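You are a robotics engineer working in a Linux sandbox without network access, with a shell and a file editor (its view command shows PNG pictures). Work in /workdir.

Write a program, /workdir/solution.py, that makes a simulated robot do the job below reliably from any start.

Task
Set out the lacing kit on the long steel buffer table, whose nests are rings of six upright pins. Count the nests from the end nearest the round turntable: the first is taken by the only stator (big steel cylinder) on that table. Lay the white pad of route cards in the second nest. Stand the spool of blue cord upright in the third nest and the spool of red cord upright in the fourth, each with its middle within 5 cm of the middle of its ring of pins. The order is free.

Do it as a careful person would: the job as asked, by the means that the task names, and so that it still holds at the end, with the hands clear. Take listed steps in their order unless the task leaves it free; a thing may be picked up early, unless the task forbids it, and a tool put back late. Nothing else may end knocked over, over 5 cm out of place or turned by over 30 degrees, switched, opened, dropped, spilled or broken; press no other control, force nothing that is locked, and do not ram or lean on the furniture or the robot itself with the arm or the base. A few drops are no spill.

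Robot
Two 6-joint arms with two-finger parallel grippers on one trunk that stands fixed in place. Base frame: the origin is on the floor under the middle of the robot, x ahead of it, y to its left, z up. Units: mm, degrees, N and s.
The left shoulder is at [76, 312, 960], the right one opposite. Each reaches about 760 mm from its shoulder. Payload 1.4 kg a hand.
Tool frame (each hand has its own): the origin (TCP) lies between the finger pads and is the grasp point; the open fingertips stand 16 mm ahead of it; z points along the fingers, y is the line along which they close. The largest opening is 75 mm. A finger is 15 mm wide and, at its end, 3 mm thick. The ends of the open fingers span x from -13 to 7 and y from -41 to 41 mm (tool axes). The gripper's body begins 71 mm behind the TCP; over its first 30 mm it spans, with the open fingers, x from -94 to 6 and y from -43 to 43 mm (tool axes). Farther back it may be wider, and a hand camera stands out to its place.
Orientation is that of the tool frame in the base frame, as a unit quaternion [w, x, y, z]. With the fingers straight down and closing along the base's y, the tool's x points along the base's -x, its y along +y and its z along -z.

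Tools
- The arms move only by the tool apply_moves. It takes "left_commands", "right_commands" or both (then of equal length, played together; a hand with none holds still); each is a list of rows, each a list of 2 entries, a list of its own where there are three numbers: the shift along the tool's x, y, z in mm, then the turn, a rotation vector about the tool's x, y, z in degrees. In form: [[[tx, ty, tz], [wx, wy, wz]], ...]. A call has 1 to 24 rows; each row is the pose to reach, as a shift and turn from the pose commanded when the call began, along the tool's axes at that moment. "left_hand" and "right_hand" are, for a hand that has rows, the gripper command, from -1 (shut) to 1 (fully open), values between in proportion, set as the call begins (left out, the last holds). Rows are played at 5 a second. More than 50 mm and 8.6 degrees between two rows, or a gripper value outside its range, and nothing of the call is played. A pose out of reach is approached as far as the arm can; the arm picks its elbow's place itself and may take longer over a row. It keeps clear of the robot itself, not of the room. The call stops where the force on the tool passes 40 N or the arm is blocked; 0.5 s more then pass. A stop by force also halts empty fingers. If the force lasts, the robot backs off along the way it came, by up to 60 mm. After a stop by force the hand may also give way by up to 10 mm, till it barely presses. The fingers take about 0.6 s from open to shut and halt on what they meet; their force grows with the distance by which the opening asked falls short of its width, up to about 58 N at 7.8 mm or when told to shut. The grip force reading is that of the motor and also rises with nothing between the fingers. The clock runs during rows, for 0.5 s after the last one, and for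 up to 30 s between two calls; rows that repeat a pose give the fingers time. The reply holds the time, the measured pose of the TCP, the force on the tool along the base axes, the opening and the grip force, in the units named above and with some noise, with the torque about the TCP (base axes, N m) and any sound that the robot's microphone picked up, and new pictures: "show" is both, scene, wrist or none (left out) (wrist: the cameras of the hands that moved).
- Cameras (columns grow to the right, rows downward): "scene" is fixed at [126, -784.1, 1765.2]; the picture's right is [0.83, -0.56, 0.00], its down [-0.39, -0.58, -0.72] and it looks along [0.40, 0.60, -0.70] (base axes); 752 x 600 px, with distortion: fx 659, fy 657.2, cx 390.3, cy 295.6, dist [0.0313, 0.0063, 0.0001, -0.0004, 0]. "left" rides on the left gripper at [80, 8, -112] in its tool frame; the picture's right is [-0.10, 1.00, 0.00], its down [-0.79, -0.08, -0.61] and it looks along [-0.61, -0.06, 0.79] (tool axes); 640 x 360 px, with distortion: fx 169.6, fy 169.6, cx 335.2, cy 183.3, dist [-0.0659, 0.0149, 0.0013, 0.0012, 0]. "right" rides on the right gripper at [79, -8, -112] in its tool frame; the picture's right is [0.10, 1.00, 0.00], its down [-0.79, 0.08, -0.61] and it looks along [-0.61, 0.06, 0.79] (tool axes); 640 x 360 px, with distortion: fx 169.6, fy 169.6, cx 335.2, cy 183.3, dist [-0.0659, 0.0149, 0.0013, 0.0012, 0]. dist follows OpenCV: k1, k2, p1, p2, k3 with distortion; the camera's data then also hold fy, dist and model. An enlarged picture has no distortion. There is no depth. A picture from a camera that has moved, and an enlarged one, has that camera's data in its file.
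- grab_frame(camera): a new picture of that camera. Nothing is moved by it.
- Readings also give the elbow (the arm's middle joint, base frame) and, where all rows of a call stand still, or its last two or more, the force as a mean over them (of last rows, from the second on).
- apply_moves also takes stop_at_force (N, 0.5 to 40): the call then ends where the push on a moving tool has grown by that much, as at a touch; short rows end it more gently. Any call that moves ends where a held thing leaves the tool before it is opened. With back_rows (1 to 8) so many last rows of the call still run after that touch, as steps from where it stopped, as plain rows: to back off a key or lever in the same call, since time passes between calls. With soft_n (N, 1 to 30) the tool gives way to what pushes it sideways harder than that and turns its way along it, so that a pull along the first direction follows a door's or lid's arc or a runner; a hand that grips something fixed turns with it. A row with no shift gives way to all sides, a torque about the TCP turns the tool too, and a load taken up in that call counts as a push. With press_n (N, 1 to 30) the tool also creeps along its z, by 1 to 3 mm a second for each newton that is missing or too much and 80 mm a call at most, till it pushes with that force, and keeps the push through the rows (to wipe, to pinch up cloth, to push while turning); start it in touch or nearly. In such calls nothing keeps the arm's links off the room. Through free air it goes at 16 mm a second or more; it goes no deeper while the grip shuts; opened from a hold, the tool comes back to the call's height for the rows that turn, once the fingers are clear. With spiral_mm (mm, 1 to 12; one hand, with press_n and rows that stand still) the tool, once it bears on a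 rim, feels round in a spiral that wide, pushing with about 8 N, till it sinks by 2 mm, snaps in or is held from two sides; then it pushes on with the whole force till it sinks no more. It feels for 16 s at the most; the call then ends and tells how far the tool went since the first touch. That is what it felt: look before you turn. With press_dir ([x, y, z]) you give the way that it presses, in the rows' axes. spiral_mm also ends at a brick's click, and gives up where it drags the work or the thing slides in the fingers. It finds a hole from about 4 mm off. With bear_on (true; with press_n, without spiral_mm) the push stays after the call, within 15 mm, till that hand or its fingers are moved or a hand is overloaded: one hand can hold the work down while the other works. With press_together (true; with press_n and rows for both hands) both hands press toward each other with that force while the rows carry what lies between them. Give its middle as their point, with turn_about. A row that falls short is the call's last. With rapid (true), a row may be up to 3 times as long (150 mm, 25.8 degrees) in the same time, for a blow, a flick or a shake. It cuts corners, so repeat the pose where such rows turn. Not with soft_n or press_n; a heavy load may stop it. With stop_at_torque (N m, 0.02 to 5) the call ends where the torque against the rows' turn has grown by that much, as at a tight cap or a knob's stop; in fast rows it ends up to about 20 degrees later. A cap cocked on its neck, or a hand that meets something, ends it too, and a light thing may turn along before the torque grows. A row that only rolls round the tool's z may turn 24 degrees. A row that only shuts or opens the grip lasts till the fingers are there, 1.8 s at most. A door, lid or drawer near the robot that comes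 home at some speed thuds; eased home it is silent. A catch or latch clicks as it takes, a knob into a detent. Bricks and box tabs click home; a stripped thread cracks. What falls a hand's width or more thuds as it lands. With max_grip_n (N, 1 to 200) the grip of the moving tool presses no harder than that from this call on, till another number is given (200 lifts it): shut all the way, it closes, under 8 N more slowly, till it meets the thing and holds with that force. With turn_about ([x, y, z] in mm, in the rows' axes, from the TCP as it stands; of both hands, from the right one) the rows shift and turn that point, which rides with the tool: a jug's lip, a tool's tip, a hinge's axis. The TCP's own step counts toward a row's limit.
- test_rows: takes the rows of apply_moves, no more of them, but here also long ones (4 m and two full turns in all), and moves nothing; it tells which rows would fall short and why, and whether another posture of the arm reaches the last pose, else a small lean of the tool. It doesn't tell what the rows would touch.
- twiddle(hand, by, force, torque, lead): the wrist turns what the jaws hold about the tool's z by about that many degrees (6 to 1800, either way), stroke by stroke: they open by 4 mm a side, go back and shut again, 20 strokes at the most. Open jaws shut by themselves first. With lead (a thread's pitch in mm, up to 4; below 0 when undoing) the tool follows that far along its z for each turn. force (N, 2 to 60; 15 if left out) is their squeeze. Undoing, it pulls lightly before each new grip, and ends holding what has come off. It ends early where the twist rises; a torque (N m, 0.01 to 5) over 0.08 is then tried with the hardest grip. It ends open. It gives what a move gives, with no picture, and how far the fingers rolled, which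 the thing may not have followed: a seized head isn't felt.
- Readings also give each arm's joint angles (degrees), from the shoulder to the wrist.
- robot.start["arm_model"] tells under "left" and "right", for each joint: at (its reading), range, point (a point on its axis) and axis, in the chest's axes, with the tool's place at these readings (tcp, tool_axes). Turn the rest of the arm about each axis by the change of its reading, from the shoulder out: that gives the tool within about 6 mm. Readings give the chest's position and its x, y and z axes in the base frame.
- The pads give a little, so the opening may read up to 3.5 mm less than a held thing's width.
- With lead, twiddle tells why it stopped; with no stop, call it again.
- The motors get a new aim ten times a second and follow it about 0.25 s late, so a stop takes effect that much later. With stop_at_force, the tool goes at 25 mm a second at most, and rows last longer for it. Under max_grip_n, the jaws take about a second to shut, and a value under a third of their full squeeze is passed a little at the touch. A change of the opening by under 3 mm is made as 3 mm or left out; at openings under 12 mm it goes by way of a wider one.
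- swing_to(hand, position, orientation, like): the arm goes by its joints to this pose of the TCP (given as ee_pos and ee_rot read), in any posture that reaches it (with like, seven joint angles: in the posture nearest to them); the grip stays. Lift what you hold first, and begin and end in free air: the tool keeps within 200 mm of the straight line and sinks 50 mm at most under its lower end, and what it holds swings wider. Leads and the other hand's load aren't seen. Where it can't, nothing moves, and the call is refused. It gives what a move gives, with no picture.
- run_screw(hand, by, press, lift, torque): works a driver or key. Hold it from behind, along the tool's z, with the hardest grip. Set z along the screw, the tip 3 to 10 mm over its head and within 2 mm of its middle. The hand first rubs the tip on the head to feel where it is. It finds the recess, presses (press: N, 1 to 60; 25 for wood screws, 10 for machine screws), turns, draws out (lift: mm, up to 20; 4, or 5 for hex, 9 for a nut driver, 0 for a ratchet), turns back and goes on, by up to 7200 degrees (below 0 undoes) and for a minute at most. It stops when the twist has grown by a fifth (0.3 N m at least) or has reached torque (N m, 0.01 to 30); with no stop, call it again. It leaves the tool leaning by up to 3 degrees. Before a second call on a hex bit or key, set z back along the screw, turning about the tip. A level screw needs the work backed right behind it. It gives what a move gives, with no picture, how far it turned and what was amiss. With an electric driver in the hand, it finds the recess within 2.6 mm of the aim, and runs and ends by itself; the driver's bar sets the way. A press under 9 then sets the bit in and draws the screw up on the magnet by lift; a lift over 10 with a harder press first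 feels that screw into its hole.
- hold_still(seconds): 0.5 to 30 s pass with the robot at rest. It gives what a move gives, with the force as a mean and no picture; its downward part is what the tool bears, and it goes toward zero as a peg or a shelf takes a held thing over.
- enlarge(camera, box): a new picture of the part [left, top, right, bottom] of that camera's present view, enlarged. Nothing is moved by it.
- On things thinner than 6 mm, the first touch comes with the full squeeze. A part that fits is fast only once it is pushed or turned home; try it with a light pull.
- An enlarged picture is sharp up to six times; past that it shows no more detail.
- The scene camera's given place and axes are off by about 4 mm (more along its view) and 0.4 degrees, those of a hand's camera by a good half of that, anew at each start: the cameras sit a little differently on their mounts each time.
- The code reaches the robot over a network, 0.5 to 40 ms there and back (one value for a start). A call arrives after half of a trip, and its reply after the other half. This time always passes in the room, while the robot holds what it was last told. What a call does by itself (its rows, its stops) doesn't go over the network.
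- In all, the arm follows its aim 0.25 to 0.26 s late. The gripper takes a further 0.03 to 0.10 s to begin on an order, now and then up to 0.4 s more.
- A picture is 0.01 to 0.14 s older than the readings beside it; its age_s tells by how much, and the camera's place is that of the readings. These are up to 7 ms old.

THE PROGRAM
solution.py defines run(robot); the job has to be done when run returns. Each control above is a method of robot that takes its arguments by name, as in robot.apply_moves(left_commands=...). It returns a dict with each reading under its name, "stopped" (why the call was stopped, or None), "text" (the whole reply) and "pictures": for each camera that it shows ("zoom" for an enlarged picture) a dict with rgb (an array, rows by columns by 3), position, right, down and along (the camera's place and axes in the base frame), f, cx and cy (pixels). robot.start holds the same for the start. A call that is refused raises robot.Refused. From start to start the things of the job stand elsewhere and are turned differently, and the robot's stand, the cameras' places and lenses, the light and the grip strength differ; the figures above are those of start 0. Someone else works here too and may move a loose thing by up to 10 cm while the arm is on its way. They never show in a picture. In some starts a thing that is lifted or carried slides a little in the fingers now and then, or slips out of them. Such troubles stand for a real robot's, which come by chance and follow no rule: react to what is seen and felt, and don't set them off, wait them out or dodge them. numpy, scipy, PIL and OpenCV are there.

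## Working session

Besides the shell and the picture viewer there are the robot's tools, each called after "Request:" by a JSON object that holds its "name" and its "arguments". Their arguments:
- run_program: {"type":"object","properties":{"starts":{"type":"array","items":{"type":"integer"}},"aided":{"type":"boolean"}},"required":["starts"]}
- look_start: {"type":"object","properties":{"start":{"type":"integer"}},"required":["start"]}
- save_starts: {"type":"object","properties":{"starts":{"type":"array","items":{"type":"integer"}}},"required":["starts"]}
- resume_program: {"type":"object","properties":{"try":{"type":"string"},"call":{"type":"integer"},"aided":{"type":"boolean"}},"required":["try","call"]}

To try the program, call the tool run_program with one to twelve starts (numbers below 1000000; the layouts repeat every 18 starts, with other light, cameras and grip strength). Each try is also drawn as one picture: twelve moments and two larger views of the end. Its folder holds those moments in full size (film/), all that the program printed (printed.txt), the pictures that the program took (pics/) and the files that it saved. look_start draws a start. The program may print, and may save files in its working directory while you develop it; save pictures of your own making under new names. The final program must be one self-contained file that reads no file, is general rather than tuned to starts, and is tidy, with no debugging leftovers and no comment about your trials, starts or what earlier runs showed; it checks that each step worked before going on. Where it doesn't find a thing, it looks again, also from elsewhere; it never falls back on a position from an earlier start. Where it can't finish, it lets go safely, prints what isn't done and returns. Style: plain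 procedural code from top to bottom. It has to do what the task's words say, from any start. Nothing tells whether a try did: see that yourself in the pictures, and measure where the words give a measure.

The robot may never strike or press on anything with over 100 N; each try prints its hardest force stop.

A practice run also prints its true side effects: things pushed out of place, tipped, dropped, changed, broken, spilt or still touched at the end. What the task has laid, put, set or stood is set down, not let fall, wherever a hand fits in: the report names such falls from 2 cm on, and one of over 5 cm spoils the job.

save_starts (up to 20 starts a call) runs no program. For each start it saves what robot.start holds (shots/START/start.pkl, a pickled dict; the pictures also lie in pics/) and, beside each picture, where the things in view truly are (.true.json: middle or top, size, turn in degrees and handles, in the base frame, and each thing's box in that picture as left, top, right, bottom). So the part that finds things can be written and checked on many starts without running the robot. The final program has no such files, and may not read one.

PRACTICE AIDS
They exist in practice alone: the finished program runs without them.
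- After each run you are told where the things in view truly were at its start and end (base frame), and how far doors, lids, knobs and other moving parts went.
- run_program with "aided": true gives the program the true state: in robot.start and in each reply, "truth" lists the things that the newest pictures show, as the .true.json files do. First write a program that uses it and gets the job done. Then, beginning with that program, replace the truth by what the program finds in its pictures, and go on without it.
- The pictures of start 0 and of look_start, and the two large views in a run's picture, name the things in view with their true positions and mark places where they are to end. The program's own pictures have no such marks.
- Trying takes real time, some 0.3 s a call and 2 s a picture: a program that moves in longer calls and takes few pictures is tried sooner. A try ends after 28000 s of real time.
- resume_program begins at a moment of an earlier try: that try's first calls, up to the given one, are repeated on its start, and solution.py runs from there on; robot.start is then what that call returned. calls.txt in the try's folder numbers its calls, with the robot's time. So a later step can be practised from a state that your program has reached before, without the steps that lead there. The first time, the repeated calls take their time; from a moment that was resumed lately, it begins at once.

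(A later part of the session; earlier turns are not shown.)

View /workdir/runs/052_start133/film.png

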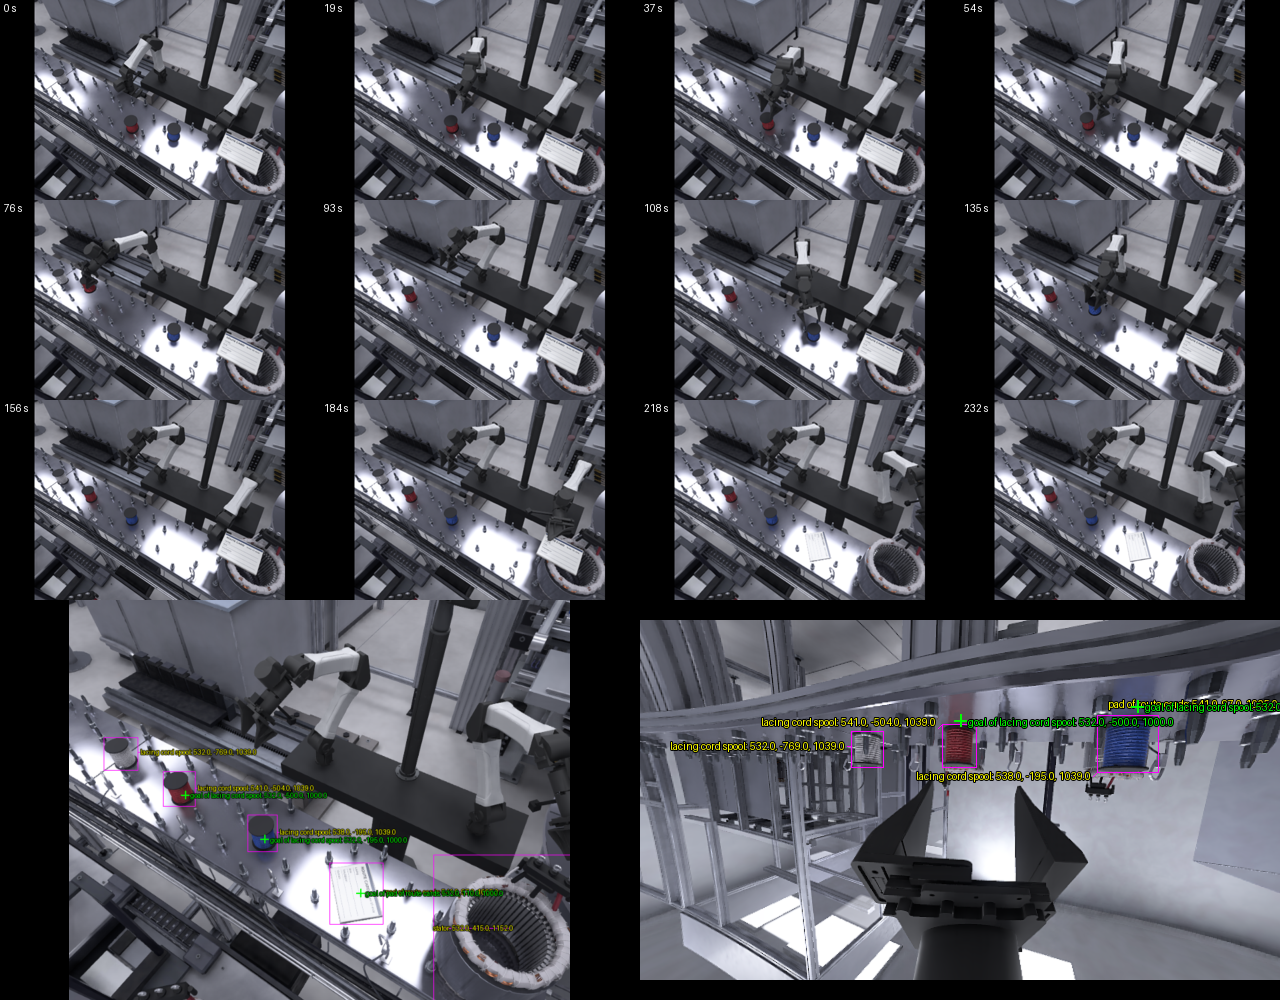

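View /workdir/runs/052_start141/film.png

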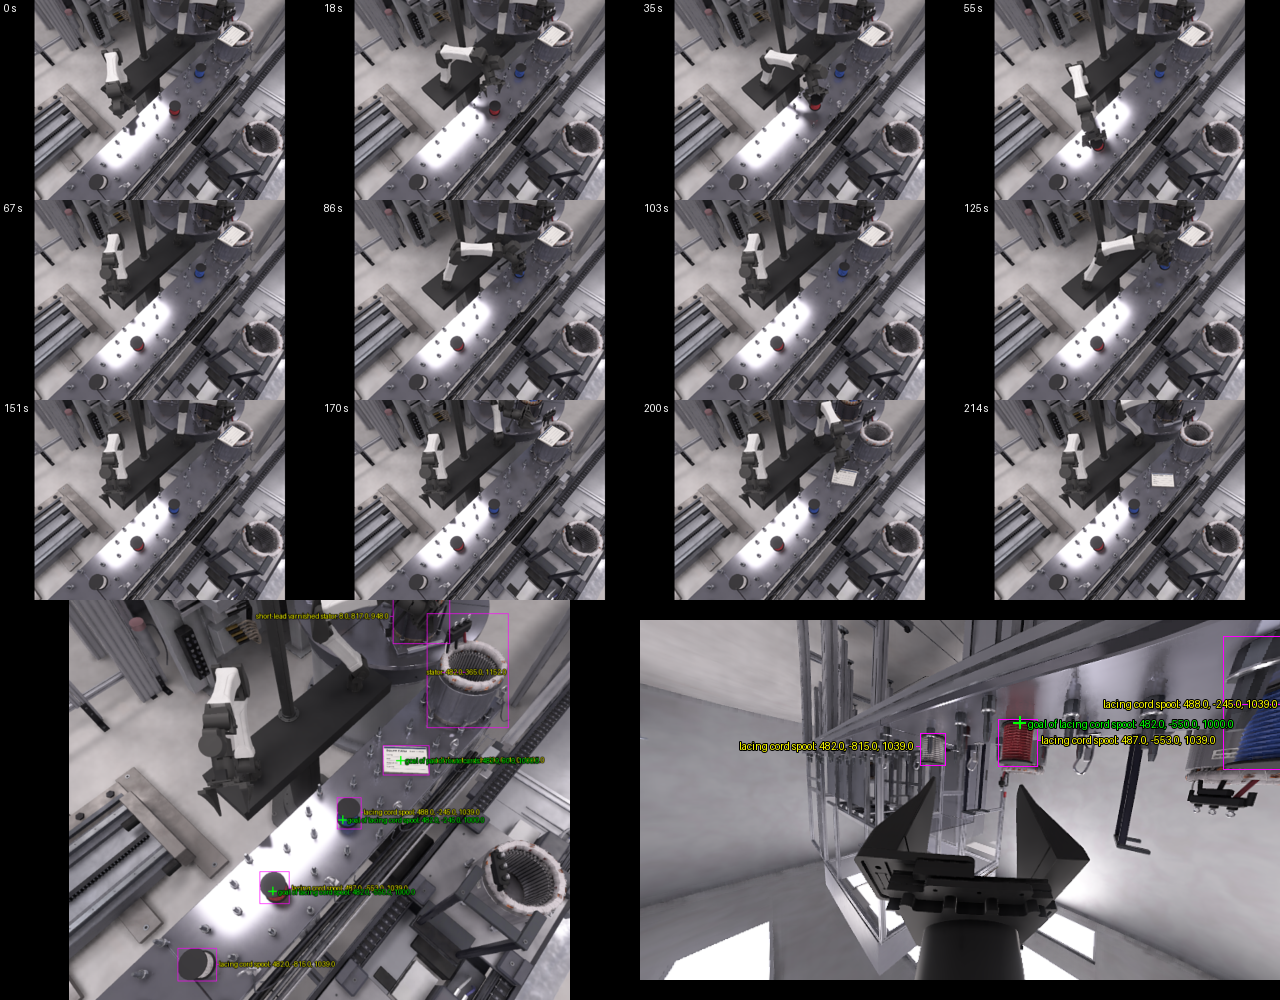

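```bash
cd /workdir && md5sum solution.py && for d in runs/051_start* runs/052_start*; do echo "$d slips=$(grep -c 'slipped' $d/printed.txt) done=$(grep -c ' is in nest ' $d/printed.txt)"; done
```

```text
0d6d76ca35b236fdb9da72621d59709a  solution.py
runs/051_start119 slips=0 done=3
runs/051_start120 slips=0 done=3
runs/051_start121 slips=1 done=3
runs/051_start122 slips=0 done=3
runs/051_start123 slips=0 done=3
runs/051_start124 slips=0 done=3
runs/051_start125 slips=0 done=3
runs/051_start126 slips=0 done=3
runs/051_start127 slips=0 done=3
runs/051_start128 slips=0 done=3
runs/051_start129 slips=0 done=3
runs/051_start130 slips=0 done=3
runs/052_start131 slips=0 done=3
runs/052_start132 slips=0 done=3
runs/052_start133 slips=1 done=3
runs/052_start134 slips=0 done=3
runs/052_start135 slips=0 done=3
runs/052_start136 slips=0 done=3
runs/052_start137 slips=0 done=3
runs/052_start138 slips=0 done=3
runs/052_start139 slips=0 done=3
runs/052_start140 slips=0 done=3
runs/052_start141 slips=1 done=3
runs/052_start142 slips=0 done=3
```

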